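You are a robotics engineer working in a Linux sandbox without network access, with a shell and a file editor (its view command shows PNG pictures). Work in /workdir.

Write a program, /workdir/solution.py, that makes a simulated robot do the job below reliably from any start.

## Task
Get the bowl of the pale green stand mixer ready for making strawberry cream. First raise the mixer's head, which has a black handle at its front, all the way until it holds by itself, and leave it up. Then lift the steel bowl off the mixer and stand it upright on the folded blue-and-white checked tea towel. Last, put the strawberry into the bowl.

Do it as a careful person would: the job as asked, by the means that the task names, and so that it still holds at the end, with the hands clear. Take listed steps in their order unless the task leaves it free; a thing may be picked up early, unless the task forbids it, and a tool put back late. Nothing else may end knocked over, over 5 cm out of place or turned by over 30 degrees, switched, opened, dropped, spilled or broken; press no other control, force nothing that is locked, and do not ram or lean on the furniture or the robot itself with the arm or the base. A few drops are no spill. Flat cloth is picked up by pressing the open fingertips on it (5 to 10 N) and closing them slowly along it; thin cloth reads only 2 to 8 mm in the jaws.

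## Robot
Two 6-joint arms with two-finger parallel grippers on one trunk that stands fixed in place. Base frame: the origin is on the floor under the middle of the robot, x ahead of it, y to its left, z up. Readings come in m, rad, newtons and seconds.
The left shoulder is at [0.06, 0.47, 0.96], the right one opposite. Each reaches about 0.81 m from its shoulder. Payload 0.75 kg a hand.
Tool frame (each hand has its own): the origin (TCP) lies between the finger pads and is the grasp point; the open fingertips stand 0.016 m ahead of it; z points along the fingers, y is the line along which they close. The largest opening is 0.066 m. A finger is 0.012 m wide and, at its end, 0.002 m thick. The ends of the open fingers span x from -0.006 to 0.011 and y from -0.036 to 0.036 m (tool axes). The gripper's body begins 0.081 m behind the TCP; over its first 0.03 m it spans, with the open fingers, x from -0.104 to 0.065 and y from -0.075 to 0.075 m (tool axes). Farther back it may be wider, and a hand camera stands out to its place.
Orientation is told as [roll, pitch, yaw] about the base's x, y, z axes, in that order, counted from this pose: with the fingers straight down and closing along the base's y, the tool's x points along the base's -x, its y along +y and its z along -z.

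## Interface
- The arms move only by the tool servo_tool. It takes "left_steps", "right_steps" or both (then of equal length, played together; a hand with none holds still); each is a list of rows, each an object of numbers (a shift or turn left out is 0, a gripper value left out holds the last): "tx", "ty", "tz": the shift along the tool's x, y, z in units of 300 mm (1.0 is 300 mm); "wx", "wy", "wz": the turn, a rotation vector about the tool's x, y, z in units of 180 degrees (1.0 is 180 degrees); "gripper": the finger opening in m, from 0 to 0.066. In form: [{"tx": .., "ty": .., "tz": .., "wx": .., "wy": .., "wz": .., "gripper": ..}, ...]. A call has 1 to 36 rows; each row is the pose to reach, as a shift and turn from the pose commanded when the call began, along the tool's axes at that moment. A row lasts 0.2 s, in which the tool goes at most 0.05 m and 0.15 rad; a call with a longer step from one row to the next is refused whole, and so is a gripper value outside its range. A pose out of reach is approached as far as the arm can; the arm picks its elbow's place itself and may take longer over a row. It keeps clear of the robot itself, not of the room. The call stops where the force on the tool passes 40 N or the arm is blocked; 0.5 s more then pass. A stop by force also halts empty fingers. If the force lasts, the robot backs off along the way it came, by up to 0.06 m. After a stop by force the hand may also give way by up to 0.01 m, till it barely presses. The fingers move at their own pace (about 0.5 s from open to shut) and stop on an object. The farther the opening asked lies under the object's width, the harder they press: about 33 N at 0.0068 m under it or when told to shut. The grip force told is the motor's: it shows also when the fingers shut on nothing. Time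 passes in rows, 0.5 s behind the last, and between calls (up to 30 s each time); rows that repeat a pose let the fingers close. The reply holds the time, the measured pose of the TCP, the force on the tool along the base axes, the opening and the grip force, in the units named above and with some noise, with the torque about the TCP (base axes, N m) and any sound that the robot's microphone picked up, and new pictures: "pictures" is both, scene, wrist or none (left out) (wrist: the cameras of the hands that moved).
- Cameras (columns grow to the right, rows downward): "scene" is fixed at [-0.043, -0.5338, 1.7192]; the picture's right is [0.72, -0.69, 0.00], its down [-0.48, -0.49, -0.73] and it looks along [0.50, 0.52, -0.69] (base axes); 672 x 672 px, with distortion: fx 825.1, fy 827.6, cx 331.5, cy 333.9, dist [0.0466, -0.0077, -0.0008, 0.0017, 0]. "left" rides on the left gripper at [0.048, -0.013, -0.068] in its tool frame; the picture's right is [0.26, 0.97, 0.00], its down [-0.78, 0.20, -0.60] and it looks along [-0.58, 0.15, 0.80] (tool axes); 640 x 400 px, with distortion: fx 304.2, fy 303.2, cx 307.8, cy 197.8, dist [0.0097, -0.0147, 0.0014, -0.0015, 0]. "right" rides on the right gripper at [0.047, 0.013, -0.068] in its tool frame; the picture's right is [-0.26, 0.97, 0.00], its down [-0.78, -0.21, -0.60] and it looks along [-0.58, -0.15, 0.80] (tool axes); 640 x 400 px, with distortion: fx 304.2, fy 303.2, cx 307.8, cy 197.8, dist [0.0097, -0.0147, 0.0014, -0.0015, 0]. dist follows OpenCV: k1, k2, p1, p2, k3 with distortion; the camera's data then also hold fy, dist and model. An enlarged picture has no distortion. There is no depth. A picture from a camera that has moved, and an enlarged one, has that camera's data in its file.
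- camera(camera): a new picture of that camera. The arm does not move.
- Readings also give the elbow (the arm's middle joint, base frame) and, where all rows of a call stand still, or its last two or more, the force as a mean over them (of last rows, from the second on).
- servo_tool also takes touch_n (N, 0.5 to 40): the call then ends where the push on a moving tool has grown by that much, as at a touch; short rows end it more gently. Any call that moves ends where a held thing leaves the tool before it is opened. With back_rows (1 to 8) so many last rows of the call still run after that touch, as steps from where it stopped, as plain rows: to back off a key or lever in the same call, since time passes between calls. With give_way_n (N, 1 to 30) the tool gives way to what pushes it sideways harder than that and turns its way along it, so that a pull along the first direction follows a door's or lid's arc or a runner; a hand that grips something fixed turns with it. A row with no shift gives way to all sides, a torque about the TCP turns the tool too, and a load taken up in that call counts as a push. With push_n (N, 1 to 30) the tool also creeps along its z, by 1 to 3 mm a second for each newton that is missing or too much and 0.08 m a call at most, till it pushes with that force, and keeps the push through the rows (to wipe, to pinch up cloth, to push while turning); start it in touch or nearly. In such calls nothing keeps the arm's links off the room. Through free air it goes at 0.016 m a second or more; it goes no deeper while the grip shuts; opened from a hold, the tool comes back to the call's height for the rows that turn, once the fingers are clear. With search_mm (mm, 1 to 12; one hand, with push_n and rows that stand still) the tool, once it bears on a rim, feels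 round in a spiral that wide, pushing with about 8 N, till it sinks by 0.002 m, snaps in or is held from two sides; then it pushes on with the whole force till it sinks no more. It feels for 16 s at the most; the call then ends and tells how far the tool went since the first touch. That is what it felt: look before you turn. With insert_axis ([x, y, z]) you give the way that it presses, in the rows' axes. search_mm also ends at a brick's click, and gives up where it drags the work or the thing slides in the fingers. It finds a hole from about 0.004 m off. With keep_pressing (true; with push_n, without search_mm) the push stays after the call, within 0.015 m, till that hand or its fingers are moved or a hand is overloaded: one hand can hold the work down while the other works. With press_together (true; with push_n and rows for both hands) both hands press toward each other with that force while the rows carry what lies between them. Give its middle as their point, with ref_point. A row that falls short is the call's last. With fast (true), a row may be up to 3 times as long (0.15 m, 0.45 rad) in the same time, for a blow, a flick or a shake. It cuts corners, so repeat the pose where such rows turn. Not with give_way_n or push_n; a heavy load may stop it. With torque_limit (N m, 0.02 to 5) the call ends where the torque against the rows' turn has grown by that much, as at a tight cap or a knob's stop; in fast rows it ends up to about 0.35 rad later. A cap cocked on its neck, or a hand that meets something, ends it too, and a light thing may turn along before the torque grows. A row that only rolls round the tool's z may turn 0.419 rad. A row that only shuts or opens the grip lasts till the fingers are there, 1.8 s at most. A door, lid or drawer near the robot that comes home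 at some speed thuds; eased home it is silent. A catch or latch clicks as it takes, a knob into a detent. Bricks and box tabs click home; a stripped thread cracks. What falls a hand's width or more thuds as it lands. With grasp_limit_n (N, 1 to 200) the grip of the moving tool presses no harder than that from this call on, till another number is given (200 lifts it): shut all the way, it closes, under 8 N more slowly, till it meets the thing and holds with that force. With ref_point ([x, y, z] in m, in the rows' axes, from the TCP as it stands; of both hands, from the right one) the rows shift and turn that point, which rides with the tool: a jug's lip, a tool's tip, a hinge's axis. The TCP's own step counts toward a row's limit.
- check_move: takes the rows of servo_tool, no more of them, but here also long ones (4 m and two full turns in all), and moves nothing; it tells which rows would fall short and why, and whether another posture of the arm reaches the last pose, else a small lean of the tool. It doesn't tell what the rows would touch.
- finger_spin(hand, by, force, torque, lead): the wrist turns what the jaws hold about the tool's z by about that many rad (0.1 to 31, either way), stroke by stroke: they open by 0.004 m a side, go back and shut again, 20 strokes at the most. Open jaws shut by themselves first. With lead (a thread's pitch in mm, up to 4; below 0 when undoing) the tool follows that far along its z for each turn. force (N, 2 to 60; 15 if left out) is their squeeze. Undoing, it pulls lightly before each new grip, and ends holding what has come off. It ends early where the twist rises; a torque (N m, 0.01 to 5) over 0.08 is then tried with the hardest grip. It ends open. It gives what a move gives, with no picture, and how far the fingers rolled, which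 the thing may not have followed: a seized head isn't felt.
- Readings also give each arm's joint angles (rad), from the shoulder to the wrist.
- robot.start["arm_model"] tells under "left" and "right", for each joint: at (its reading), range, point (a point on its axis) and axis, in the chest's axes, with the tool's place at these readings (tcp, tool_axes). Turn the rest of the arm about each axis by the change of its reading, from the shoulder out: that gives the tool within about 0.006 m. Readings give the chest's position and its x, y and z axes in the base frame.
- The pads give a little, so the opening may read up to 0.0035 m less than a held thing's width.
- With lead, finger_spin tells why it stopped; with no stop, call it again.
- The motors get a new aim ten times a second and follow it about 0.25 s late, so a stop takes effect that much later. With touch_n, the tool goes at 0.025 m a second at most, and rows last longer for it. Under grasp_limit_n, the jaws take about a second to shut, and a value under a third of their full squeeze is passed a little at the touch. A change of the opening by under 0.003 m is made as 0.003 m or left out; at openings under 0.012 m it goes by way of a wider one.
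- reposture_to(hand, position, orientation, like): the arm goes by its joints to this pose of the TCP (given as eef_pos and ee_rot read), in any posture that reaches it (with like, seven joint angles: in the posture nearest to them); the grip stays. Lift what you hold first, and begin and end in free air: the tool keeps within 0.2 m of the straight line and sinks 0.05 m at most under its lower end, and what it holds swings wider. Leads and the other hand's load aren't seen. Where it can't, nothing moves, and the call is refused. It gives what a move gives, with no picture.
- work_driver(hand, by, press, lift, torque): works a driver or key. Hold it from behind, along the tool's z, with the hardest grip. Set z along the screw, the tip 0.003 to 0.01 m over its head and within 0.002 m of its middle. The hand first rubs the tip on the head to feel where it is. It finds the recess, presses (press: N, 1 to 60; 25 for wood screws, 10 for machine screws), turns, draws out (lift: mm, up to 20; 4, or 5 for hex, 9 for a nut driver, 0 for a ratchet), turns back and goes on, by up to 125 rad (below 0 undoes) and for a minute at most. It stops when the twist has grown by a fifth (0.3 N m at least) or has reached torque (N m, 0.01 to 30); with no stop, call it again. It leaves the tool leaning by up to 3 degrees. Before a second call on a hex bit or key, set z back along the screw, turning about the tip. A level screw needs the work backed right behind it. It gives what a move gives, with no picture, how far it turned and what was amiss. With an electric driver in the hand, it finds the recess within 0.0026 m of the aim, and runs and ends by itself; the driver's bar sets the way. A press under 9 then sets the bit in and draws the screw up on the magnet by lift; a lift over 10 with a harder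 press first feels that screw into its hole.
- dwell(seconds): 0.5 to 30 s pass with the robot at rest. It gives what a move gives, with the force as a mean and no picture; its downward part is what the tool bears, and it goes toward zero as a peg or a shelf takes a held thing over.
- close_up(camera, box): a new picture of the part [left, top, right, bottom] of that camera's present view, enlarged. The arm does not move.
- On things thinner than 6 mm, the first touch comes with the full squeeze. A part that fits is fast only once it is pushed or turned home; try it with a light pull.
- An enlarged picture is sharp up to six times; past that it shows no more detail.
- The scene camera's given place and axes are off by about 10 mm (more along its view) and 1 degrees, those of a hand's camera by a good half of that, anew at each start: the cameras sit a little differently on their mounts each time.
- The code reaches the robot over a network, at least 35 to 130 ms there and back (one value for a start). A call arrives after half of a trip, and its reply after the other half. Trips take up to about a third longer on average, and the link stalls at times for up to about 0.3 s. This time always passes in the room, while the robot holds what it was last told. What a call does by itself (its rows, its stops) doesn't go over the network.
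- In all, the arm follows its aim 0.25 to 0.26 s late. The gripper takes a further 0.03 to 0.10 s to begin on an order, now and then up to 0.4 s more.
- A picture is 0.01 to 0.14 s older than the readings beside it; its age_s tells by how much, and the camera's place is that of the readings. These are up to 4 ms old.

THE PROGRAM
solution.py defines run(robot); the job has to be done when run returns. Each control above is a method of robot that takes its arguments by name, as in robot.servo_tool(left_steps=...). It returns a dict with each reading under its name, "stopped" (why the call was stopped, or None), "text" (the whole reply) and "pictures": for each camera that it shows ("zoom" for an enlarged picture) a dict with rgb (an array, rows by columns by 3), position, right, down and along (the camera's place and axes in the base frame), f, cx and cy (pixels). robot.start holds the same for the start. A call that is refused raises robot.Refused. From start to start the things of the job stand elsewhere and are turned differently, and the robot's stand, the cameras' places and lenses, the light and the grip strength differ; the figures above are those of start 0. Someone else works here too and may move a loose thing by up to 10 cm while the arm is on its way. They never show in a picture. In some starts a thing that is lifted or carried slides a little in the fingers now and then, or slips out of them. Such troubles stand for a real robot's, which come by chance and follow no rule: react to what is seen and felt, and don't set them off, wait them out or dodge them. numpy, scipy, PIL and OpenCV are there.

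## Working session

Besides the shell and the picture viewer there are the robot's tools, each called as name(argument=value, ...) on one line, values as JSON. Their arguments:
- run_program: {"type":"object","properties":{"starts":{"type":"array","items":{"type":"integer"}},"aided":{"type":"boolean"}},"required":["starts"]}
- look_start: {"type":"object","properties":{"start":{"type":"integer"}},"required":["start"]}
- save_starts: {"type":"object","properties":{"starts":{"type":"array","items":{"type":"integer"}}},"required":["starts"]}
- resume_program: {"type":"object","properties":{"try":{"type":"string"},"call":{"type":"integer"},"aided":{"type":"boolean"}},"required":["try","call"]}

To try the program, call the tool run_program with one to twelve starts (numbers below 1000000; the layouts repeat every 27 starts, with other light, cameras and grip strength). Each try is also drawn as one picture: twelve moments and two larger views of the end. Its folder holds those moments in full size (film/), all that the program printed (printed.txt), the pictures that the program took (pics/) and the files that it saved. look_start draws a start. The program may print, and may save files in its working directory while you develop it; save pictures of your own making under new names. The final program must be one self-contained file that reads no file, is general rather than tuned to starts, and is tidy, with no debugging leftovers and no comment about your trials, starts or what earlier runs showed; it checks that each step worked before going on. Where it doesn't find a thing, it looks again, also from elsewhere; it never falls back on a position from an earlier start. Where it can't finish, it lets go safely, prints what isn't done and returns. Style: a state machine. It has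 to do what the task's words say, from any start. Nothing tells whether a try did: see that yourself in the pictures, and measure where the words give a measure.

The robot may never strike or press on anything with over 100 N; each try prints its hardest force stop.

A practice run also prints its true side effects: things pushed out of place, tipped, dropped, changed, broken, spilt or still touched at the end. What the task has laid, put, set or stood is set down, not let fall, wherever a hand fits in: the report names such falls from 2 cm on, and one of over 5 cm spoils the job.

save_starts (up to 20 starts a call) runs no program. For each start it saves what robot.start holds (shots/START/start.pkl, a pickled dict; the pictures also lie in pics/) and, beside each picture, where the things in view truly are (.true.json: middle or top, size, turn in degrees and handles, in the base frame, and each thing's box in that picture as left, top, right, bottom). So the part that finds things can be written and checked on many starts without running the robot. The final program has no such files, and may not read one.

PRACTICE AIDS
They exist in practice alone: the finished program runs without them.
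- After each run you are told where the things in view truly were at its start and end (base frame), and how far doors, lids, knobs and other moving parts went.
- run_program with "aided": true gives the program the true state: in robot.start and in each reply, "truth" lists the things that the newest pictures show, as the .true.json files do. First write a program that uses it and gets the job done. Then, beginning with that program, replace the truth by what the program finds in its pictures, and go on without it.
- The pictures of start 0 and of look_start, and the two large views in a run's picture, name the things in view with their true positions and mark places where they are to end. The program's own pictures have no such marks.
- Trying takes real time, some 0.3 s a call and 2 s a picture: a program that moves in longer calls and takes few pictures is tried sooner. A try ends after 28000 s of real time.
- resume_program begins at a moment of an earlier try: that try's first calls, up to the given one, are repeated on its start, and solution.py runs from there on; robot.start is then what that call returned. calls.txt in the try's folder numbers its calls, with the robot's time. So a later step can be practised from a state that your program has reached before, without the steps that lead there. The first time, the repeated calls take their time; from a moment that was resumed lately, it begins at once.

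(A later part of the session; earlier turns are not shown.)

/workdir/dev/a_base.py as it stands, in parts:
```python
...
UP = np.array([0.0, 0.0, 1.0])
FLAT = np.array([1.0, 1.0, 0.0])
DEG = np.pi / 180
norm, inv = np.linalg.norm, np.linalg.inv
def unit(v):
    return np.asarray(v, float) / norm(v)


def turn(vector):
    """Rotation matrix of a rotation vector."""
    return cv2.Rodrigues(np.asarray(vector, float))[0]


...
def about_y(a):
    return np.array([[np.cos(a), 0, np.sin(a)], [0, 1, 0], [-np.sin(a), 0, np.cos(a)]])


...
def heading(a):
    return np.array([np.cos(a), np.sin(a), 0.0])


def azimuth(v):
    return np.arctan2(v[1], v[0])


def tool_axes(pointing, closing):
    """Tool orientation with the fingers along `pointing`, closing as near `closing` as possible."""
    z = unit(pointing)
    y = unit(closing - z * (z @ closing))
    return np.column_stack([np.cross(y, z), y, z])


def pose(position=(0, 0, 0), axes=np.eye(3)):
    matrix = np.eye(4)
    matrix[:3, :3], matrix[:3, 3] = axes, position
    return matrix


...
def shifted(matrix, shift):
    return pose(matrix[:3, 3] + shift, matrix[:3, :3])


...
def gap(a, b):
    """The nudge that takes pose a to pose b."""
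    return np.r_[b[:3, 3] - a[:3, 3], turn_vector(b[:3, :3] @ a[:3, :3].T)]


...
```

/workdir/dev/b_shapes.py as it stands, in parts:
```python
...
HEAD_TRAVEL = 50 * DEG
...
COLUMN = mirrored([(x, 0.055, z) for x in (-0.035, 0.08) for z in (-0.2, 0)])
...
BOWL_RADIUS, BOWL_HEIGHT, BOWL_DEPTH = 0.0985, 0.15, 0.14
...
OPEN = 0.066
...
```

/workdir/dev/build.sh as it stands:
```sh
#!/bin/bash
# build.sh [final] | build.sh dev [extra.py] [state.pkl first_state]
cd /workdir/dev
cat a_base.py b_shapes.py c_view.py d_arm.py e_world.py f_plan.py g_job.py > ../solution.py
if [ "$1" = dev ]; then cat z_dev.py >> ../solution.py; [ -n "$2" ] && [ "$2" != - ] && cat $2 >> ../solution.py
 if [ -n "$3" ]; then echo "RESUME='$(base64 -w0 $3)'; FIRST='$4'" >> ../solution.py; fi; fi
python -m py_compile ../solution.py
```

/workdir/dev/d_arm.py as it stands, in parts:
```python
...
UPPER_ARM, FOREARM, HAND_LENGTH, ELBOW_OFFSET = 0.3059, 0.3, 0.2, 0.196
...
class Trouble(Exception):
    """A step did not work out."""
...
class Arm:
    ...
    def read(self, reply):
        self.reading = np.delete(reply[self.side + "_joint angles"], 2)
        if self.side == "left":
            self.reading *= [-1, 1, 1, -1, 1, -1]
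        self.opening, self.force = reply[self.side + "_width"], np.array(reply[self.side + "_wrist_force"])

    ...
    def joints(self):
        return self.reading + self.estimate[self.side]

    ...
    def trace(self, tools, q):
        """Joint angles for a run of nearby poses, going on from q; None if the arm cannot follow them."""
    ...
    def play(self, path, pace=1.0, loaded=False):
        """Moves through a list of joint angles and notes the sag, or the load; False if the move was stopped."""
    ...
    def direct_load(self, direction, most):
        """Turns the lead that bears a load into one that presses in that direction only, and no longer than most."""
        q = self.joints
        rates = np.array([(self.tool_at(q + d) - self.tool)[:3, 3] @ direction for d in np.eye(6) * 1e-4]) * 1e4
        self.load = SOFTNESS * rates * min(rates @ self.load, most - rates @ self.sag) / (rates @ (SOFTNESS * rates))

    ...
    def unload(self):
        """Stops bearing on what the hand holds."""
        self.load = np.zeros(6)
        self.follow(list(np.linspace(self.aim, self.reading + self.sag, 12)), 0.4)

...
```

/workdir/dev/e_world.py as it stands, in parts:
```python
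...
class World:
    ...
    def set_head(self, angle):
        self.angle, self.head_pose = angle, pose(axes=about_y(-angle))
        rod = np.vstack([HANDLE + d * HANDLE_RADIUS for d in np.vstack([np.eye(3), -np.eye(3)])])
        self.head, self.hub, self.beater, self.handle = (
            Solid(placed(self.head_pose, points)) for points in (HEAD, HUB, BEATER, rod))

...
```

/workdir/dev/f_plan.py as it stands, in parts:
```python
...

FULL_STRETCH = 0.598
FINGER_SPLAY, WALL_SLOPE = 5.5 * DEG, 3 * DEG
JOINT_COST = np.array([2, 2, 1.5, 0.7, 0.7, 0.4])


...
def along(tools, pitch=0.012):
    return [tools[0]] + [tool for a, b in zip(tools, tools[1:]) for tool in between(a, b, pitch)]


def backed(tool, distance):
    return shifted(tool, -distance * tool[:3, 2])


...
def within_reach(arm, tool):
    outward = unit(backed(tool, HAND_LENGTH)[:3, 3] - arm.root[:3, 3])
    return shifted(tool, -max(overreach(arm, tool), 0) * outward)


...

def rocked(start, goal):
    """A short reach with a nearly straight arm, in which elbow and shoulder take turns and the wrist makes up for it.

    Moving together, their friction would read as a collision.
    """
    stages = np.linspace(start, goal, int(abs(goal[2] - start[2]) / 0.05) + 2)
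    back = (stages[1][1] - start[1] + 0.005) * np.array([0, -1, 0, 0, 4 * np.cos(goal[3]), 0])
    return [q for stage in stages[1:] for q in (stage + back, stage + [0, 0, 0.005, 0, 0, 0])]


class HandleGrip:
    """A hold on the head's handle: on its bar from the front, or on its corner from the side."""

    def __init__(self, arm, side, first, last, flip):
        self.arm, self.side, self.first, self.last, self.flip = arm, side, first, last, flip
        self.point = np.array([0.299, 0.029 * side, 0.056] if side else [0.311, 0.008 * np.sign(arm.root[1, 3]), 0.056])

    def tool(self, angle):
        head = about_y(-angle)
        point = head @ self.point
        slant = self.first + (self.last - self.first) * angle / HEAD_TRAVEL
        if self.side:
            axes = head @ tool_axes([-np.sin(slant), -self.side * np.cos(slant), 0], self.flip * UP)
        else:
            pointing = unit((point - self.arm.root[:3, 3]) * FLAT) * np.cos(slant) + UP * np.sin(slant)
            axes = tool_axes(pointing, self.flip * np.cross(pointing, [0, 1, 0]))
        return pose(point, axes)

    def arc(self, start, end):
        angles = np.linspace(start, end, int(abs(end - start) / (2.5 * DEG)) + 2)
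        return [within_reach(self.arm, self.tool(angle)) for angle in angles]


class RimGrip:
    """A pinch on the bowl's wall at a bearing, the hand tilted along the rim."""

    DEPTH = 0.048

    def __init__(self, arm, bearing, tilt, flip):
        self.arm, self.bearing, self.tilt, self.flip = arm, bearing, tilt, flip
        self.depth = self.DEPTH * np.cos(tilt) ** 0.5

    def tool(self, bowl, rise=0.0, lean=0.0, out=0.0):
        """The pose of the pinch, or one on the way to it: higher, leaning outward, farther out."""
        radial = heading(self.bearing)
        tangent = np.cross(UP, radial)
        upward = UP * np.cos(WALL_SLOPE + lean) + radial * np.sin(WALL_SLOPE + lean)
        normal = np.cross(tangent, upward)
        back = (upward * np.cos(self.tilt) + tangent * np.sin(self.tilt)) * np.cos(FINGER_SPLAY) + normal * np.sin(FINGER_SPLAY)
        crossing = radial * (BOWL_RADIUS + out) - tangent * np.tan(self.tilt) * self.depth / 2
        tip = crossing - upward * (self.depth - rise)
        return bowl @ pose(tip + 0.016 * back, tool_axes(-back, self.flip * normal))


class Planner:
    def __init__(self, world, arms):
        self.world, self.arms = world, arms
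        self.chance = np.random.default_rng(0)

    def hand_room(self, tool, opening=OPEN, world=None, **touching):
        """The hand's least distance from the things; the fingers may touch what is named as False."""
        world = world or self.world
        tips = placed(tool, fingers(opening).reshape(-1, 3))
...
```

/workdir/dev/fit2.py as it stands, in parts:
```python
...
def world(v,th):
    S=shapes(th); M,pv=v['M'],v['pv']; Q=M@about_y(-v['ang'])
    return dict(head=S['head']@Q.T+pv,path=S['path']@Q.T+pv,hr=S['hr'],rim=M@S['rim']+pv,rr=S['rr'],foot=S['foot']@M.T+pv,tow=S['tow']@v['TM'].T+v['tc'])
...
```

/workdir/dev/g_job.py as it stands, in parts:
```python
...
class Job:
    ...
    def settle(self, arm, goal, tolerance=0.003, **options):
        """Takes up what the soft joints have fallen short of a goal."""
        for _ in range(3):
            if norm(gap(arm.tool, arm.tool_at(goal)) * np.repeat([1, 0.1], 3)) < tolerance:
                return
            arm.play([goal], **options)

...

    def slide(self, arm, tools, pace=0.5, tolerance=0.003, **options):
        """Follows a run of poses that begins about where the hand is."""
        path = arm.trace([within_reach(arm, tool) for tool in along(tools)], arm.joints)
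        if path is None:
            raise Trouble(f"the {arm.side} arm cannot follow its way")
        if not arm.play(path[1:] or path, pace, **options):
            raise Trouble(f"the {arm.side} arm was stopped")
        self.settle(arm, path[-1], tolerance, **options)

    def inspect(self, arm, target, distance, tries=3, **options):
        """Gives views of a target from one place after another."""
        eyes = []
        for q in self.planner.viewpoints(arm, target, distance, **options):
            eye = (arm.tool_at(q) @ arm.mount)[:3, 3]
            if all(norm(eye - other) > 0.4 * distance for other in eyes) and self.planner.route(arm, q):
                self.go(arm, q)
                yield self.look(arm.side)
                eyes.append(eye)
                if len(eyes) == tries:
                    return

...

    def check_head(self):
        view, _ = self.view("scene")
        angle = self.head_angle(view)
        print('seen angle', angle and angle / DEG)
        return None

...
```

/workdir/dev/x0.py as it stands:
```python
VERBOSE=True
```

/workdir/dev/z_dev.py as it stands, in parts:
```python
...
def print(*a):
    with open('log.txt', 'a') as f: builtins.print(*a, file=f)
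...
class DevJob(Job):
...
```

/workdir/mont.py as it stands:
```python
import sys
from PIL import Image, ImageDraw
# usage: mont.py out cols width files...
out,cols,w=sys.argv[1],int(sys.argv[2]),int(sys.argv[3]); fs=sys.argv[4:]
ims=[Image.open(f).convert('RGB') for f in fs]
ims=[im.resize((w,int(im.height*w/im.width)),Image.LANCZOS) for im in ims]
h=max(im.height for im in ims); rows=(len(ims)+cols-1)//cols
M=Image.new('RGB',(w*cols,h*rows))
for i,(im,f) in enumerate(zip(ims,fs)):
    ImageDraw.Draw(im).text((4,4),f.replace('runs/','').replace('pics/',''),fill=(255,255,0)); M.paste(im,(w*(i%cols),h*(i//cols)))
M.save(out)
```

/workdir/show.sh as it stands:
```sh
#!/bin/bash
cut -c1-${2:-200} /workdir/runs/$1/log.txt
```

```bash
cd /workdir/dev; python - <<'E'
s=open('f_plan.py').read()
s=s.replace('''    def tool(self, angle):
        head = about_y(-angle)''','''    def tool(self, angle, lever=0.0):
        """The hand's pose at that angle of the head; lever tips its fingers toward the way the handle goes."""
        head = about_y(-angle)''')
s=s.replace('''        return pose(point, axes)

    def arc(self, start, end):
        angles = np.linspace(start, end, int(abs(end - start) / (2.5 * DEG)) + 2)
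        return [within_reach(self.arm, self.tool(angle)) for angle in angles]''','''        return pose(point, turn(lever * np.cross(axes[:, 2], raising_direction(point))) @ axes)

    def arc(self, start, end, lever=0.0):
        angles = np.linspace(start, end, int(abs(end - start) / (2.5 * DEG)) + 2)
        return [within_reach(self.arm, self.tool(angle, lever)) for angle in angles]''')
s=s.replace('''class HandleGrip:''','''def raising_direction(point):
    return unit(np.cross(point, [0, 1, 0]))


class HandleGrip:''')
open('f_plan.py','w').write(s)
E
cat > x4.py <<'E'
VERBOSE = True
LEVER = 0.06
def raise_head(self):
    grip, arm = self.hold, self.hold.arm
    def polar(point):
        return np.arctan2(point[2], point[0])
    zero = polar(arm.tool[:3, 3]) - self.world.angle
    angle, step, stalls, lever = self.world.angle, 2 * DEG, 0, 0.0
    for count in range(80):
        grip.point = about_y(angle) @ arm.tool[:3, 3]
        if count > 2:
            lever = -LEVER if lever > 0 else LEVER
            step = 2 * LEVER * HAND_LENGTH / 0.3 if lever > 0 else 0
        path = arm.trace(grip.arc(angle, angle + step, lever), arm.joints)
        if path is None:
            break
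        arm.direct_load(raising_direction(arm.tool[:3, 3]), 0.06)
        arm.sag[2] -= 0.0002 * max(arm.stretching_force - 5, 0)
        free = arm.play(path[-1:], 0.25, loaded=True)
        if not free:
            arm.load *= 0.4
        angle, before = polar(arm.tool[:3, 3]) - zero, angle
        print('angle', round(angle / DEG, 1), lever)
        stalls = stalls + 1 if angle - before < 0.2 * DEG else 0
        if stalls > (2 if angle > HEAD_TRAVEL - 2 * DEG else 14) or angle > HEAD_TRAVEL + 1.5 * DEG or arm.opening < 0.003:
            break
    self.world.set_head(np.clip(angle, 0, HEAD_TRAVEL))
    return self.release_handle
DevJob.raise_head = raise_head
E
cat > ../s2.sh <<'E'
#!/bin/bash
/workdir/show.sh $1 ${2:-170} | sed -E "s/\['stopped in row ([0-9]+): FORCE'\]/STOP\1/" | paste -sd' ' | sed -E 's/ +(#|==|look#|TROUBLE|\*)/\n\1/g; s/ +/ /g; s/([0-9]\.[0-9]{3})[0-9]{5,}/\1/g'
E
./build.sh dev x4.py ../runs/013_start1/state_012_raise_head.pkl raise_head
```

```text
(no output)
```

resume_program(try="013_start1", call=12, aided=true)

```text
start 1: the program ran to its end; ended at 75 s after 31 calls; force stops 0; side effects: none; picture: runs/021_start1/film.png
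truly, at the start (base frame, m): stand mixer head middle [0.64, 0.261, 1.036], turned to -0.0 degrees (shut 0.0, open 50.0); mixer bowl middle [0.658, 0.18, 0.866], turned 0.0 degrees; folded tea towel middle [0.42, 0.3, 0.758], turned 0.0 degrees; hulled strawberry middle [0.474, -0.026, 0.768], turned -145.0 degrees
truly, at the end (base frame, m): stand mixer head middle [0.64, 0.346, 1.112], turned to 50.0 degrees (shut 0.0, open 50.0); mixer bowl middle [0.659, 0.18, 0.866], turned 0.0 degrees; folded tea towel middle [0.42, 0.3, 0.758], turned 0.0 degrees; hulled strawberry middle [0.474, -0.026, 0.768], turned -145.0 degrees; stand mixer beater middle [0.64, 0.176, 1.074], turned to 0.0 degrees (shut 0.0, open 180.0); stand mixer speed dial middle [0.713, 0.396, 1.056], turned to 0.0 degrees (shut 0.0, open 120.0)
truly, parts that move: stand mixer head turns from 0 (shut) to 50 (open) degrees: -0 at the start, -0 to 50 on the way, 50 at the end; stand mixer beater turns from 0 (shut) to 180 (open) degrees: -0 at the start, -0 to -0 on the way, 0 at the end; stand mixer speed dial turns from 0 (shut) to 120 (open) degrees: 0 at the start, 0 to 0 on the way, 0 at the end
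```

```bash
cd /workdir; ./s2.sh $(ls runs | tail -1) | head -60
```

```text
== raise_head call 12 cpu 0 {'head': -0.0, 'bowl': [0.658, 0.18, 0.866, 0], 'strawberry': [0.474, -0.026, 0.768, 0]}
#13 t=23 l rows=4 F=[-4.3, 3.4, -9.0] w=0.0107 g=33.0 p [301 -31 55] q [-0.84 0.76 1.15 1.84 0.88 -0.44] lead [ 2 -45 -3 2 2 -24] angle 0.1 0.0
#14 t=24 l rows=2 F=[-0.7, 2.5, -10.0] w=0.0107 g=33.0 p [300 -30 57] q [-0.84 0.75 1.15 1.84 0.88 -0.45] lead [ 3 -55 -2 12 12 -15] angle 0.4 0.0
#15 t=25 l rows=1 F=[12.9, -17.6, -12.2] w=0.0107 g=33.8 p [300 -30 58] q [-0.84 0.75 1.14 1.83 0.88 -0.45] lead [ 6 -68 1 15 12 -18] angle 0.6 0.0
#16 t=26 l rows=4 F=[9.5, -15.5, -14.3] w=0.0107 g=32.9 p [298 -30 69] q [-0.84 0.75 1.14 1.89 0.92 -0.53] lead [ 9 -82 -4 23 18 -11] angle 2.7 0.06
#17 t=28 l rows=5 F=[2.5, -9.7, -16.7] w=0.0111 g=33.1 p [299 -30 70] q [-0.84 0.73 1.13 1.76 0.86 -0.39] lead [ 13 -87 -2 3 -5 -4] angle 2.9 -0.06
#18 t=30 l rows=6 F=[9.5, -13.3, -14.5] w=0.0111 g=32.7 p [292 -29 93] q [-0.83 0.72 1.12 1.86 0.92 -0.53] lead [ 9 -83 -6 28 11 -18] angle 7.3 0.06
#19 t=31 l rows=6 F=[7.1, -19.3, -14.1] w=0.0107 g=33.1 p [292 -29 94] q [-0.83 0.69 1.12 1.73 0.84 -0.41] lead [ 16 -90 2 7 -14 -7] angle 7.5 -0.06
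#20 t=33 l rows=7 F=[7.1, -14.1, -14.0] w=0.0111 g=33.0 p [284 -28 117] q [-0.82 0.68 1.11 1.82 0.9 -0.56] lead [ 15 -87 4 41 7 -22] angle 12.0 0.06
#21 t=35 l rows=6 F=[12.9, -24.6, -12.7] w=0.0107 g=32.7 p [283 -27 119] q [-0.81 0.64 1.12 1.68 0.82 -0.43] lead [ 16 -86 -2 10 -11 -1] angle 12.4 -0.06
#22 t=37 l rows=7 F=[5.7, -13.9, -14.0] w=0.0111 g=32.7 p [273 -27 141] q [-0.81 0.64 1.11 1.79 0.88 -0.59] lead [ 18 -85 0 35 2 -12] angle 17.0 0.06
#23 t=39 l rows=6 F=[10.5, -23.2, -11.8] w=0.0107 g=33.2 p [273 -26 143] q [-0.8 0.6 1.11 1.65 0.8 -0.46] lead [ 21 -88 3 10 -16 -4] angle 17.3 -0.06
#24 t=41 l rows=7 F=[7.8, -15.9, -11.2] w=0.0115 g=33.4 p [261 -25 165] q [-0.79 0.6 1.1 1.75 0.86 -0.62] lead [ 18 -84 0 33 0 -4] angle 22.0 0.06
#25 t=43 l rows=6 F=[10.1, -21.7, -11.6] w=0.0111 g=32.6 p [261 -23 166] q [-0.77 0.56 1.1 1.59 0.76 -0.47] lead [ 21 -86 5 23 -13 -13] angle 22.1 -0.06
#26 t=45 l rows=7 F=[9.5, -18.9, -9.2] w=0.0111 g=33.4 p [245 -22 188] q [-0.77 0.55 1.09 1.69 0.83 -0.63] lead [ 19 -78 2 47 3 -21] angle 27.2 0.06
#27 t=47 l rows=6 F=[5.3, -15.8, -9.8] w=0.0107 g=32.7 p [243 -20 193] q [-0.74 0.51 1.09 1.54 0.74 -0.5 ] lead [ 22 -82 10 22 -25 -10] angle 28.1 -0.06
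#28 t=49 l rows=7 F=[15.1, -22.2, -6.4] w=0.0111 g=32.9 p [230 -19 209] q [-0.74 0.51 1.09 1.65 0.8 -0.67] lead [ 24 -76 -4 31 2 -9] angle 31.9 0.06
#29 t=51 l rows=6 F=[6.7, -15.8, -9.2] w=0.0107 g=32.8 p [225 -17 215] q [-0.71 0.47 1.09 1.5 0.71 -0.52] lead [ 19 -75 2 19 -22 -4] angle 33.3 -0.06
#30 t=53 l rows=7 F=[7.0, -15.4, -7.5] w=0.0115 g=32.9 p [210 -17 231] q [-0.71 0.47 1.09 1.59 0.77 -0.7 ] lead [ 24 -73 1 39 -7 -8] angle 37.4 0.06
#31 t=55 l rows=6 F=[4.8, -14.8, -7.6] w=0.0107 g=33.2 p [207 -15 235] q [-0.68 0.42 1.1 1.45 0.67 -0.56] lead [ 22 -71 1 13 -21 5] angle 38.3 -0.06
#32 t=57 l rows=7 F=[5.7, -14.4, -6.2] w=0.0115 g=32.8 p [189 -14 250] q [-0.67 0.42 1.09 1.54 0.74 -0.73] lead [ 23 -68 -3 38 -8 -5] angle 42.6 0.06
#33 t=59 l rows=6 F=[6.5, -15.8, -6.3] w=0.0107 g=33.1 p [187 -13 253] q [-0.64 0.38 1.11 1.39 0.63 -0.58] lead [ 22 -65 -3 17 -17 -1] angle 43.2 -0.06
#34 t=61 l rows=7 F=[0.7, -6.6, -7.5] w=0.0115 g=33.1 p [160 -11 271] q [-0.63 0.38 1.1 1.5 0.71 -0.75] lead [ 12 -61 -1 34 -8 -9] angle 49.1 0.06
#35 t=63 l rows=7 F=[6.3, -13.1, -3.5] w=0.0107 g=33.7 p [159 -9 273] q [-0.58 0.33 1.12 1.32 0.57 -0.6 ] lead [ 15 -57 2 10 -21 -3] angle 49.4 -0.06
#36 t=65 l rows=7 F=[2.5, -7.7, -13.5] w=0.0107 g=33.4 p [155 -11 275] q [-0.6 0.34 1.12 1.4 0.63 -0.78] lead [ 35 -60 -9 60 15 -12] angle 50.3 0.06
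#37 t=67 l rows=7 F=[0.7, -0.8, 2.2] w=0.0 g=25.8 ['stopped in row 7: the held thing left the tool'] p [133 -12 306] q [-0.55 0.29 1.11 1.33 0.56 -0.61] lead [0 0 0 0 0 0] angle 56.2 -0.06
== release_handle call 37 cpu 1 {'head': 50.0, 'bowl': [0.659, 0.18, 0.866, 0], 'strawberry': [0.474, -0.026, 0.768, 0]}
#38 t=68 l rows=2 F=[-1.3, 2.8, -7.4] w=0.0 g=25.9 p [133 -14 316] q [-0.55 0.29 1.08 1.33 0.57 -0.61] lead [ -1 -20 -3 -1 0 -5]
#39 t=70 l rows=3 F=[-1.5, 0.8, -7.4] w=0.0241 g=0.0 p [133 -14 317] q [-0.55 0.29 1.08 1.32 0.57 -0.61]
#40 t=72 l rows=8 F=[13.0, -9.5, 7.5] w=0.0241 g=0.0 p [ 128 -113 358] q [-0.69 0.01 1.32 1.34 0.71 -0.57] lead [ 0 -8 -4 -10 2 9]
#41 t=73 l rows=2 F=[-1.1, -1.4, 3.9] w=0.0241 g=0.0 p [ 134 -103 336] q [-0.68 0.04 1.33 1.33 0.7 -0.56] lead [ 3 17 -3 -11 2 8]
#42 t=75 l rows=3 F=[0.5, -2.9, 6.5] w=0.0659 g=0.1 p [ 135 -102 335] q [-0.68 0.04 1.34 1.33 0.7 -0.57]
== check_head call 42 cpu 1 {'head': 50.0, 'bowl': [0.659, 0.18, 0.866, 0], 'strawberry': [0.474, -0.026, 0.768, 0]} seen angle 51.187
```

```bash
cd /workdir/dev; python - <<'E'
s=open('f_plan.py').read()
a=s.index('def rocked('); b=s.index('def raising_direction')
s=s[:a]+'''def rocked(start, goal):
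    """A short move with a nearly straight arm, in which elbow and shoulder take turns and the wrist makes up for it.

    Moving together, their friction would read as a collision.
    """
    stages = np.linspace(start, goal, int(abs(goal[2] - start[2]) / 0.05) + 2)
    slack = 0.005 * np.sign(start[2] - goal[2])
    back = (stages[1][1] - start[1] + slack) * np.array([0, -1, 0, 0, 4 * np.cos(goal[3]), 0])
    return [q for stage in stages[1:] for q in (stage + back, stage + [0, 0, slack, 0, 0, 0])]


'''+s[b:]
s=s.replace("FULL_STRETCH = 0.598\n","FULL_STRETCH = 0.598\nSTRAIGHT_ELBOW = 1.1\nLEVER = 0.06\n")
a=s.index('class RimGrip'); b=s.index('class Planner')
s=s[:a]+'''class RimGrip:
    """A pinch on the bowl's wall at a bearing, the hand tilted along the rim and its inner finger flat on the wall."""

    def __init__(self, arm, bearing, tilt, flip):
        self.arm, self.bearing, self.tilt, self.flip = arm, bearing, tilt, flip
        self.length = 0.048
        self.lean = 0.0

    def tool(self, bowl, back=0.0, lean=0.0):
        """The pose of the pinch, or one on the way to it: drawn back and leaning outward."""
        radial = heading(self.bearing)
        tangent = np.cross(UP, radial)
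        upward = UP * np.cos(WALL_SLOPE + lean) + radial * np.sin(WALL_SLOPE + lean)
        normal = np.cross(tangent, upward)
        on_wall = upward * np.cos(self.tilt) + tangent * np.sin(self.tilt)
        pointing = -on_wall * np.cos(FINGER_SPLAY) - normal * np.sin(FINGER_SPLAY)
        crossing = BOWL_RADIUS * heading(self.bearing + self.length * np.sin(self.tilt) / 2 / BOWL_RADIUS)
        tip = crossing - on_wall * (self.length - back)
        return bowl @ pose(tip - 0.016 * pointing, tool_axes(pointing, self.flip * normal))

    def way_in(self, bowl):
        return [self.tool(bowl, self.length + above, share * self.lean)
                for above, share in ((0.07, 1), (0.02, 1), (-0.015, 0.5), (-self.length, 0))]


'''+s[b:]
s+='''
    def way_of_bowl(self, goal):
        """Poses of the bowl on its way from where it stands to a goal, round the mixer's column."""
        start = self.world.bowl
        height = max(start[2, 3] + 0.018, goal[2, 3] + 0.035)
        first, last = (shifted(bowl, UP * (height - bowl[2, 3])) for bowl in (start, goal))
        way = along([first, last], 0.02)
        for bowl in way:
            nearest = np.clip(bowl[:3, 3], COLUMN.min(0), COLUMN.max(0))
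            outward = (bowl[:3, 3] - nearest) * FLAT
            bowl[:3, 3] += unit(outward) * max(min(0.15, *self.column_gaps(start, goal)) - norm(outward), 0)
        return [start] + way + [goal]
'''
s=s[:s.index("\n    def way_of_bowl")]
open('f_plan.py','w').write(s)

s=open('g_job.py').read()
a=s.index('    def slide('); b=s.index('    def inspect(')
s=s[:a]+'''    def slide(self, arm, tools, pace=0.5, tolerance=0.003, **options):
        """Follows a run of poses that begins about where the hand is."""
        tools = [within_reach(arm, tool) for tool in along(tools)]
        for _ in range(8):
            path = arm.trace(tools, arm.joints)
            if path is None:
                raise Trouble(f"the {arm.side} arm cannot follow its way")
            if arm.play(path[1:] or path, pace, **options):
                return self.settle(arm, path[-1], tolerance, **options)
            if arm.joints[2] > STRAIGHT_ELBOW + 0.2:
                break
            tools = tools[np.argmin([norm(gap(arm.tool, tool)[:3]) for tool in tools]):]
        raise Trouble(f"the {arm.side} arm was stopped")

'''+s[b:]
a=s.index('    def raise_head('); b=s.index('    def check_head(')
s=s[:a]+'''    def push_handle(self, angle, step, lever=0.0):
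        """Carries the held handle on by a step, the arm bearing against it along its arc only."""
        grip, arm = self.hold, self.hold.arm
        grip.point = about_y(angle) @ arm.tool[:3, 3]
        path = arm.trace(grip.arc(angle, angle + step, lever), arm.joints)
        if path is None:
            return
        arm.direct_load(raising_direction(arm.tool[:3, 3]), 0.062)
        arm.sag[2] -= 0.0002 * max(arm.stretching_force - 5, 0)
        if path[-1][2] < min(STRAIGHT_ELBOW, path[0][2] - 0.03) and not lever:
            free = arm.play(rocked(arm.joints, path[-1]), 0.2, loaded=True)
        else:
            free = arm.play(path[1:], 0.25, loaded=True)
        if not free:
            arm.load *= 0.4

    def raise_head(self):
        """Where the shoulder is too weak for the head, the wrist levers it up and the shoulder follows unloaded."""
        arm = self.hold.arm
        zero = azimuth(arm.tool[[0, 2], 3]) - self.world.angle
        angle, step, stalls, levering = self.world.angle, 2 * DEG, 0, bool(self.hold.side)
        for _ in range(80):
            if levering:
                self.push_handle(angle, 0, -LEVER)
                step = np.clip(HEAD_TRAVEL + DEG - angle, 1.5 * DEG, 4.6 * DEG)
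            self.push_handle(angle, step, LEVER * levering)
            angle, before = azimuth(arm.tool[[0, 2], 3]) - zero, angle
            print('angle', angle / DEG)
            stalls = stalls + 1 if angle - before < (0.5 if levering else 0.2) * DEG else 0
            near_top = angle > HEAD_TRAVEL - 2 * DEG
            if stalls > (1 - levering if near_top else 14) or angle > HEAD_TRAVEL + (0.3 if levering else 1.5) * DEG or arm.opening < 0.003:
                break
            levering = bool(self.hold.side) or (angle < HEAD_TRAVEL / 2 and (levering or stalls > 7))
            step = np.clip(1.2 * (angle - before), 1.2 * DEG, 5 * DEG if angle < HEAD_TRAVEL - 12 * DEG else 2 * DEG)
        self.world.set_head(np.clip(angle, 0, HEAD_TRAVEL))
        return self.release_handle

    def release_handle(self):
        arm = self.hold.arm
        arm.unload()
        arm.grip(0.024)
        self.hold.point = about_y(self.world.angle) @ arm.tool[:3, 3]
        tool = self.hold.tool(self.world.angle)
        tools = along([tool, backed(tool, 0.04), shifted(backed(tool, 0.09), 0.02 * UP)])
        straight = [q for q in arm.trace(tools, arm.joints) or [] if q[2] < STRAIGHT_ELBOW]
        if len(straight) > 1 and not self.hold.side:
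            arm.play(rocked(arm.joints, straight[-1]), 0.25)
        self.slide(arm, tools[np.argmin([norm(gap(arm.tool, tool)[:3]) for tool in tools]):], tolerance=0.02)
        arm.grip(OPEN)
        return self.check_head

'''+s[b:]
open('g_job.py','w').write(s)
E
./build.sh dev x0.py; cat t5.py
```

```text
from util import *
for s in(0,1,2,3,6,11):
    t=time.time(); J=Job(Fake(s)); J.find_mixer(); t1=time.time(); g,q=J.planner.handle_grip(); a=g.arm
    W=copy.copy(J.world); W.set_head(HEAD_TRAVEL); path=a.trace(g.arc(0,HEAD_TRAVEL),q); t2=time.time()
    v=next(J.planner.viewpoints(a,np.array([.27,0,0]),.3,margin=.09)); r=J.planner.route(a,v)
    print(s,[x.calibrated for x in J.arms.values()],a.side,g.side,round(g.first/DEG),round(g.last/DEG),g.flip,q.round(2),path[-1].round(2),'over',round(overreach(a,g.tool(HEAD_TRAVEL)),3),'room',round(J.planner.hand_room(g.tool(0),.04,handle=False),3),round(J.planner.hand_room(g.tool(HEAD_TRAVEL),.02,W,handle=False),3),'view',v.round(2),len(r),round(t1-t,1),round(t2-t1,1),round(time.time()-t2,1))
```

run_program(starts=[7,15,0,6], aided=true)

```text
start 7: the program ran to its end; ended at 81 s after 41 calls; force stops 0; side effects: none; picture: runs/022_start7/film.png
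truly, at the start (base frame, m): stand mixer head middle [0.64, 0.261, 1.036], turned to -0.0 degrees (shut 0.0, open 50.0); mixer bowl middle [0.658, 0.18, 0.866], turned 0.0 degrees; folded tea towel middle [0.42, 0.3, 0.758], turned 0.0 degrees; hulled strawberry middle [0.407, -0.042, 0.768], turned -152.0 degrees
truly, at the end (base frame, m): stand mixer head middle [0.64, 0.346, 1.112], turned to 50.0 degrees (shut 0.0, open 50.0); mixer bowl middle [0.659, 0.18, 0.866], turned 0.0 degrees; folded tea towel middle [0.42, 0.3, 0.758], turned 0.0 degrees; hulled strawberry middle [0.407, -0.042, 0.768], turned -152.0 degrees; stand mixer beater middle [0.64, 0.176, 1.074], turned to 0.0 degrees (shut 0.0, open 180.0)
truly, parts that move: stand mixer head turns from 0 (shut) to 50 (open) degrees: -0 at the start, -0 to 50 on the way, 50 at the end; stand mixer beater turns from 0 (shut) to 180 (open) degrees: 0 at the start, 0 to 0 on the way, 0 at the end; stand mixer speed dial turns from 0 (shut) to 120 (open) degrees: 0 at the start, 0 to 0 on the way, 0 at the end

start 15: the program ran to its end; ended at 93 s after 40 calls; force stops 9, the hardest at 40 N; side effects: none; picture: runs/022_start15/film.png
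truly, at the start (base frame, m): stand mixer head middle [0.708, -0.056, 1.036], turned to -0.0 degrees (shut 0.0, open 50.0); mixer bowl middle [0.663, -0.126, 0.866], turned -45.0 degrees; folded tea towel middle [0.58, 0.127, 0.758], turned -45.0 degrees; hulled strawberry middle [0.486, 0.025, 0.768], turned -37.0 degrees
truly, at the end (base frame, m): stand mixer head middle [0.764, 0.001, 1.11], turned to 47.4 degrees (shut 0.0, open 50.0); mixer bowl middle [0.664, -0.126, 0.866], turned -45.0 degrees; folded tea towel middle [0.58, 0.127, 0.758], turned -45.0 degrees; hulled strawberry middle [0.486, 0.025, 0.768], turned -37.0 degrees; stand mixer beater middle [0.645, -0.119, 1.065], turned to 0.0 degrees (shut 0.0, open 180.0)
truly, parts that move: stand mixer head turns from 0 (shut) to 50 (open) degrees: -0 at the start, -0 to 47.4 on the way, 47.4 at the end; stand mixer beater turns from 0 (shut) to 180 (open) degrees: 0 at the start, 0 to 0 on the way, 0 at the end; stand mixer speed dial turns from 0 (shut) to 120 (open) degrees: 0 at the start, 0 to 0 on the way, 0 at the end

start 0: the program ran to its end; ended at 119 s after 43 calls; force stops 0; side effects: none; picture: runs/022_start0/film.png
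truly, at the start (base frame, m): stand mixer head middle [0.672, -0.02, 1.036], turned to -0.0 degrees (shut 0.0, open 50.0); mixer bowl middle [0.628, -0.091, 0.866], turned -45.0 degrees; folded tea towel middle [0.544, 0.163, 0.758], turned -45.0 degrees; hulled strawberry middle [0.311, -0.115, 0.768], turned -101.0 degrees
truly, at the end (base frame, m): stand mixer head middle [0.731, 0.038, 1.111], turned to 48.8 degrees (shut 0.0, open 50.0); mixer bowl middle [0.628, -0.091, 0.866], turned -45.0 degrees; folded tea towel middle [0.544, 0.163, 0.758], turned -45.0 degrees; hulled strawberry middle [0.311, -0.115, 0.768], turned -101.0 degrees; stand mixer beater middle [0.611, -0.082, 1.07], turned to 0.1 degrees (shut 0.0, open 180.0); stand mixer middle [0.665, -0.028, 0.862], turned -45.0 degrees
truly, parts that move: stand mixer head turns from 0 (shut) to 50 (open) degrees: -0 at the start, -0 to 48.8 on the way, 48.8 at the end; stand mixer beater turns from 0 (shut) to 180 (open) degrees: 0 at the start, 0 to 0.1 on the way, 0.1 at the end; stand mixer speed dial turns from 0 (shut) to 120 (open) degrees: 0 at the start, 0 to 0 on the way, 0 at the end

start 6: the program ran to its end; ended at 92 s after 38 calls; force stops 4, the hardest at 40 N; side effects: none; picture: runs/022_start6/film.png
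truly, at the start (base frame, m): stand mixer head middle [0.672, -0.091, 1.036], turned to -0.0 degrees (shut 0.0, open 50.0); mixer bowl middle [0.628, -0.161, 0.866], turned -45.0 degrees; folded tea towel middle [0.544, 0.092, 0.758], turned -45.0 degrees; hulled strawberry middle [0.43, -0.04, 0.768], turned 79.0 degrees
truly, at the end (base frame, m): stand mixer head middle [0.731, -0.033, 1.111], turned to 48.8 degrees (shut 0.0, open 50.0); mixer bowl middle [0.629, -0.162, 0.866], turned -45.0 degrees; folded tea towel middle [0.544, 0.092, 0.758], turned -45.0 degrees; hulled strawberry middle [0.43, -0.04, 0.768], turned 79.0 degrees; stand mixer beater middle [0.612, -0.153, 1.07], turned to 0.0 degrees (shut 0.0, open 180.0)
truly, parts that move: stand mixer head turns from 0 (shut) to 50 (open) degrees: -0 at the start, -0 to 50 on the way, 48.8 at the end; stand mixer beater turns from 0 (shut) to 180 (open) degrees: 0 at the start, 0 to 0 on the way, 0 at the end
```

```bash
cd /workdir; ./s2.sh 022_start15 | sed -n '18,60p' | sed -E 's/ r rows=/ n/; s/ g=[0-9.]+//' | cut -c1-170;  ./s2.sh 022_start6 | tail -17| sed -E 's/ r rows=/ n/; s/ g=[0-9.]+//' | cut -c1-170
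```

```text
#15 t=25 n1 F=[-17.8, -8.8, -15.9] w=0.0108 p [307 -8 65] q [ 0.53 0.27 1.64 -0. 0.16 -1.7 ] lead [ 2 -52 -24 15 -37 -5] angle 1.300
#16 t=26 n1 F=[-8.6, -5.2, -12.4] w=0.0108 p [305 -9 72] q [ 0.53 0.27 1.64 0. 0.14 -1.7 ] lead [ 1 -53 -22 11 -27 -1] angle 2.587
#17 t=27 n2 F=[-6.7, -5.3, -13.4] w=0.0108 p [299 -9 90] q [ 0.54 0.26 1.62 -0.06 0.12 -1.62] lead [ -3 -52 -16 66 -25 -62] angle 6.142
#18 t=29 n5 F=[-6.7, -4.3, -16.2] w=0.0105 p [290 -9 115] q [ 0.54 0.26 1.59 -0.01 0.06 -1.64] lead [ -4 -44 -19 29 -25 -23] angle 11.051
#19 t=30 n4 F=[-20.8, -11.6, -9.1] w=0.0108 p [277 -8 141] q [ 0.54 0.28 1.54 0.02 -0. -1.64] lead [ 4 -15 -14 -4 -26 12] angle 16.425
#20 t=32 n4 F=[-21.1, -12.3, -10.9] w=0.0105 p [262 -8 164] q [ 0.55 0.31 1.47 0.02 -0.06 -1.63] lead [ 4 -13 -17 -16 -25 21] angle 21.427
#21 t=33 n4 F=[-20.1, -12.9, -11.6] w=0.0103 p [245 -8 186] q [ 0.56 0.35 1.39 0.06 -0.11 -1.64] lead [ 1 -14 -15 -56 -22 58] angle 26.603
#22 t=35 n6 F=[-23.1, -13.3, -11.1] w=0.0081 p [227 -7 205] q [ 0.56 0.42 1.29 0. -0.15 -1.56] lead [ 5 -13 -18 5 -23 -1] angle 31.448
#23 t=37 n4 F=[-25.2, -15.8, -11.5] w=0.0078 p [205 -8 223] q [ 0.57 0.5 1.15 0.01 -0.18 -1.55] lead [ 2 -17 -9 -4 -30 6] angle 36.760
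#24 t=45 n36 F=[-26.1, -17.8, -11.5] w=0.0076 p [190 -8 236] q [ 0.57 0.56 1.01 0.03 -0.14 -1.55]
#25 t=49 n16 F=[-0.3, -1.0, 2.5] w=0.0073 p [183 -7 240] q [ 0.57 0.61 0.97 -0. -0.21 -1.51] lead [ 6 -14 14 12 -31 -16] angle 42.004
#26 t=55 n26 F=[-5.6, -5.2, 2.4] w=0.0073 p [173 -7 246] q [ 0.58 0.66 0.88 0.01 -0.22 -1.52] lead [ 4 -10 14 2 -16 -3] angle 44.223
#27 t=60 n29 F=[2.6, 1.8, 2.6] w=0.007 STOP25 p [165 -7 252] q [ 0.58 0.7 0.76 -0.01 -0.08 -1.5 ] lead [0 0 0 0 0 0] angle 46.089
#28 t=65 n33 F=[8.7, 5.0, 5.8] w=0.0067 STOP19 p [160 -7 254] q [ 0.58 0.74 0.71 0.02 -0.11 -1.51] lead [0 0 0 0 0 0] angle 47.051
#29 t=70 n27 F=[15.8, 9.8, 7.6] w=0.0065 STOP24 p [157 -7 256] q [ 0.58 0.76 0.66 0.06 -0.09 -1.55] lead [0 0 0 0 0 0] angle 47.866
#30 t=74 n29 F=[12.7, 7.2, 6.8] w=0.0062 STOP18 p [154 -7 258] q [ 0.58 0.79 0.63 0.04 -0.1 -1.53] lead [0 0 0 0 0 0] angle 48.491
#31 t=77 n31 F=[18.0, 11.8, 8.9] w=0.0062 STOP11 p [153 -7 257] q [ 0.58 0.79 0.58 0.01 0.01 -1.5 ] lead [0 0 0 0 0 0] angle 48.547
#32 t=80 n30 F=[12.8, 7.1, 5.0] w=0.0062 STOP11 p [153 -7 256] q [ 0.58 0.79 0.56 -0. 0.06 -1.49] lead [0 0 0 0 0 0] angle 48.527
== release_handle call 32 cpu 5 {'head': 47.3, 'bowl': [0.664, -0.126, 0.866, 0], 'strawberry': [0.486, 0.025, 0.768, 0]}
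#33 t=81 n2 F=[-21.2, -21.5, -17.9] w=0.0062 p [154 -7 258] q [ 0.58 0.79 0.55 -0.05 0.08 -1.44] lead [ -2 -10 -7 59 -22 -50]
#34 t=82 n3 F=[-11.1, -5.3, -7.7] w=0.0243 p [154 -8 260] q [ 0.58 0.79 0.55 0.04 0.08 -1.52]
#35 t=85 n36 F=[-20.7, -11.0, -11.0] w=0.0243 STOP13 p [156 -8 263] q [ 0.58 0.78 0.59 0.03 0.01 -1.5 ] lead [0 0 0 0 0 0]
#36 t=86 n14 F=[-23.7, -16.4, -12.4] w=0.0243 STOP4 p [157 -8 265] q [ 0.58 0.77 0.62 0. -0.06 -1.48] lead [0 0 0 0 0 0]
#37 t=88 n13 F=[-19.9, -14.1, -9.6] w=0.0243 STOP4 p [160 -8 266] q [ 0.58 0.76 0.66 0.01 -0.13 -1.49] lead [0 0 0 0 0 0]
#38 t=91 n12 F=[19.7, 13.6, 3.6] w=0.0243 p [239 -25 261] q [ 0.58 0.41 1.33 0.01 -0.51 -1.51] lead [ 0 -22 3 -2 4 4]
#39 t=93 n3 F=[17.1, 11.2, 3.4] w=0.0659 p [239 -26 261] q [ 0.58 0.41 1.33 -0. -0.51 -1.5 ]
== check_head call 39 cpu 5 {'head': 47.4, 'bowl': [0.664, -0.126, 0.866, 0], 'strawberry': [0.486, 0.025, 0.768, 0]} seen angle None
#23 t=47 n10 F=[-22.2, -10.5, -9.4] w=0.0109 p [202 -8 229] q [ 0.58 0.31 1.41 0.15 -0.28 -1.69] lead [ -9 -12 -14 -16 -23 22] angle 37.459
#24 t=50 n11 F=[-22.4, -12.8, -7.9] w=0.0109 p [181 -7 247] q [ 0.59 0.4 1.28 0.15 -0.33 -1.67] lead [ -7 -9 -13 -14 -22 21] angle 42.660
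#25 t=52 n8 F=[-23.6, -9.8, -8.7] w=0.0105 p [170 -8 253] q [ 0.6 0.44 1.22 0.14 -0.35 -1.65] lead [-16 -11 -10 -10 -19 15] angle 45.017
#26 t=54 n8 F=[-23.0, -9.2, -7.8] w=0.0105 p [160 -7 259] q [ 0.6 0.5 1.14 0.13 -0.37 -1.63] lead [-12 -10 -7 4 -15 4] angle 47.221
#27 t=60 n28 F=[-9.0, -3.1, 2.2] w=0.0082 p [149 -7 263] q [ 0.6 0.54 1.06 0.14 -0.37 -1.62] lead [-14 -3 9 -3 -21 -4] angle 49.323
#28 t=64 n31 F=[3.1, 2.3, 2.1] w=0.0082 STOP13 p [146 -7 265] q [ 0.6 0.54 1.02 0.2 -0.26 -1.68] lead [0 0 0 0 0 0] angle 50.135
#29 t=67 n23 F=[0.1, 0.8, 1.0] w=0.0078 STOP16 p [144 -8 266] q [ 0.6 0.54 0.99 0.14 -0.16 -1.62] lead [0 0 0 0 0 0] angle 50.404
#30 t=73 n24 F=[-15.9, -5.8, -2.5] w=0.0074 p [141 -5 267] q [ 0.6 0.59 0.99 0.14 -0.38 -1.61] lead [-15 16 -9 -10 -14 -2] angle 51.012
#31 t=76 n27 F=[-5.1, -3.2, -3.4] w=0.0074 STOP14 p [139 -5 266] q [ 0.61 0.59 0.97 0.2 -0.32 -1.67] lead [0 0 0 0 0 0] angle 51.388
#32 t=80 n23 F=[-4.4, -0.2, -1.6] w=0.0074 STOP17 p [136 -6 268] q [ 0.6 0.58 0.93 0.12 -0.19 -1.59] lead [0 0 0 0 0 0] angle 51.981
== release_handle call 32 cpu 4 {'head': 50.0, 'bowl': [0.63, -0.16, 0.869, 1], 'strawberry': [0.43, -0.04, 0.768, 0]}
#33 t=81 n3 F=[5.8, 2.3, 1.7] w=0.0074 p [136 -5 267] q [ 0.6 0.58 0.93 0.26 -0.19 -1.73] lead [-7 -9 -2 0 -5 5]
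#34 t=82 n3 F=[16.3, 8.7, 5.2] w=0.0242 p [138 -1 269] q [ 0.6 0.58 0.93 0.25 -0.19 -1.71]
#35 t=88 n28 F=[0.5, 1.8, -8.6] w=0.0242 p [149 8 264] q [ 0.58 0.57 1.03 0.13 -0.38 -1.61] lead [ -2 -26 -12 1 0 -9]
#36 t=91 n8 F=[18.3, 11.3, 2.4] w=0.0242 p [221 -23 264] q [ 0.59 0.28 1.5 0.01 -0.57 -1.5 ] lead [ 0 -20 6 -6 -9 5]
#37 t=92 n3 F=[17.1, 9.1, 3.9] w=0.0659 p [223 -23 266] q [ 0.59 0.28 1.5 0.01 -0.58 -1.5 ]
== check_head call 37 cpu 4 {'head': 48.8, 'bowl': [0.629, -0.162, 0.866, 0], 'strawberry': [0.43, -0.04, 0.768, 0]} seen angle None
```

```bash
cd /workdir; rm -f /tmp/a.png; python mont.py /tmp/a.png 3 440 $(for s in 15 6 0; do ls runs/022_start$s/pics/*scene.png | tail -1; done) $(for s in 15 6 0; do ls runs/022_start$s/pics/*scene.png | head -1; done); grep "seen angle" runs/022*/log.txt
```

```text
runs/022_start0/log.txt:seen angle 49.40110668243492
runs/022_start15/log.txt:seen angle None
runs/022_start6/log.txt:seen angle None
runs/022_start7/log.txt:seen angle None
```

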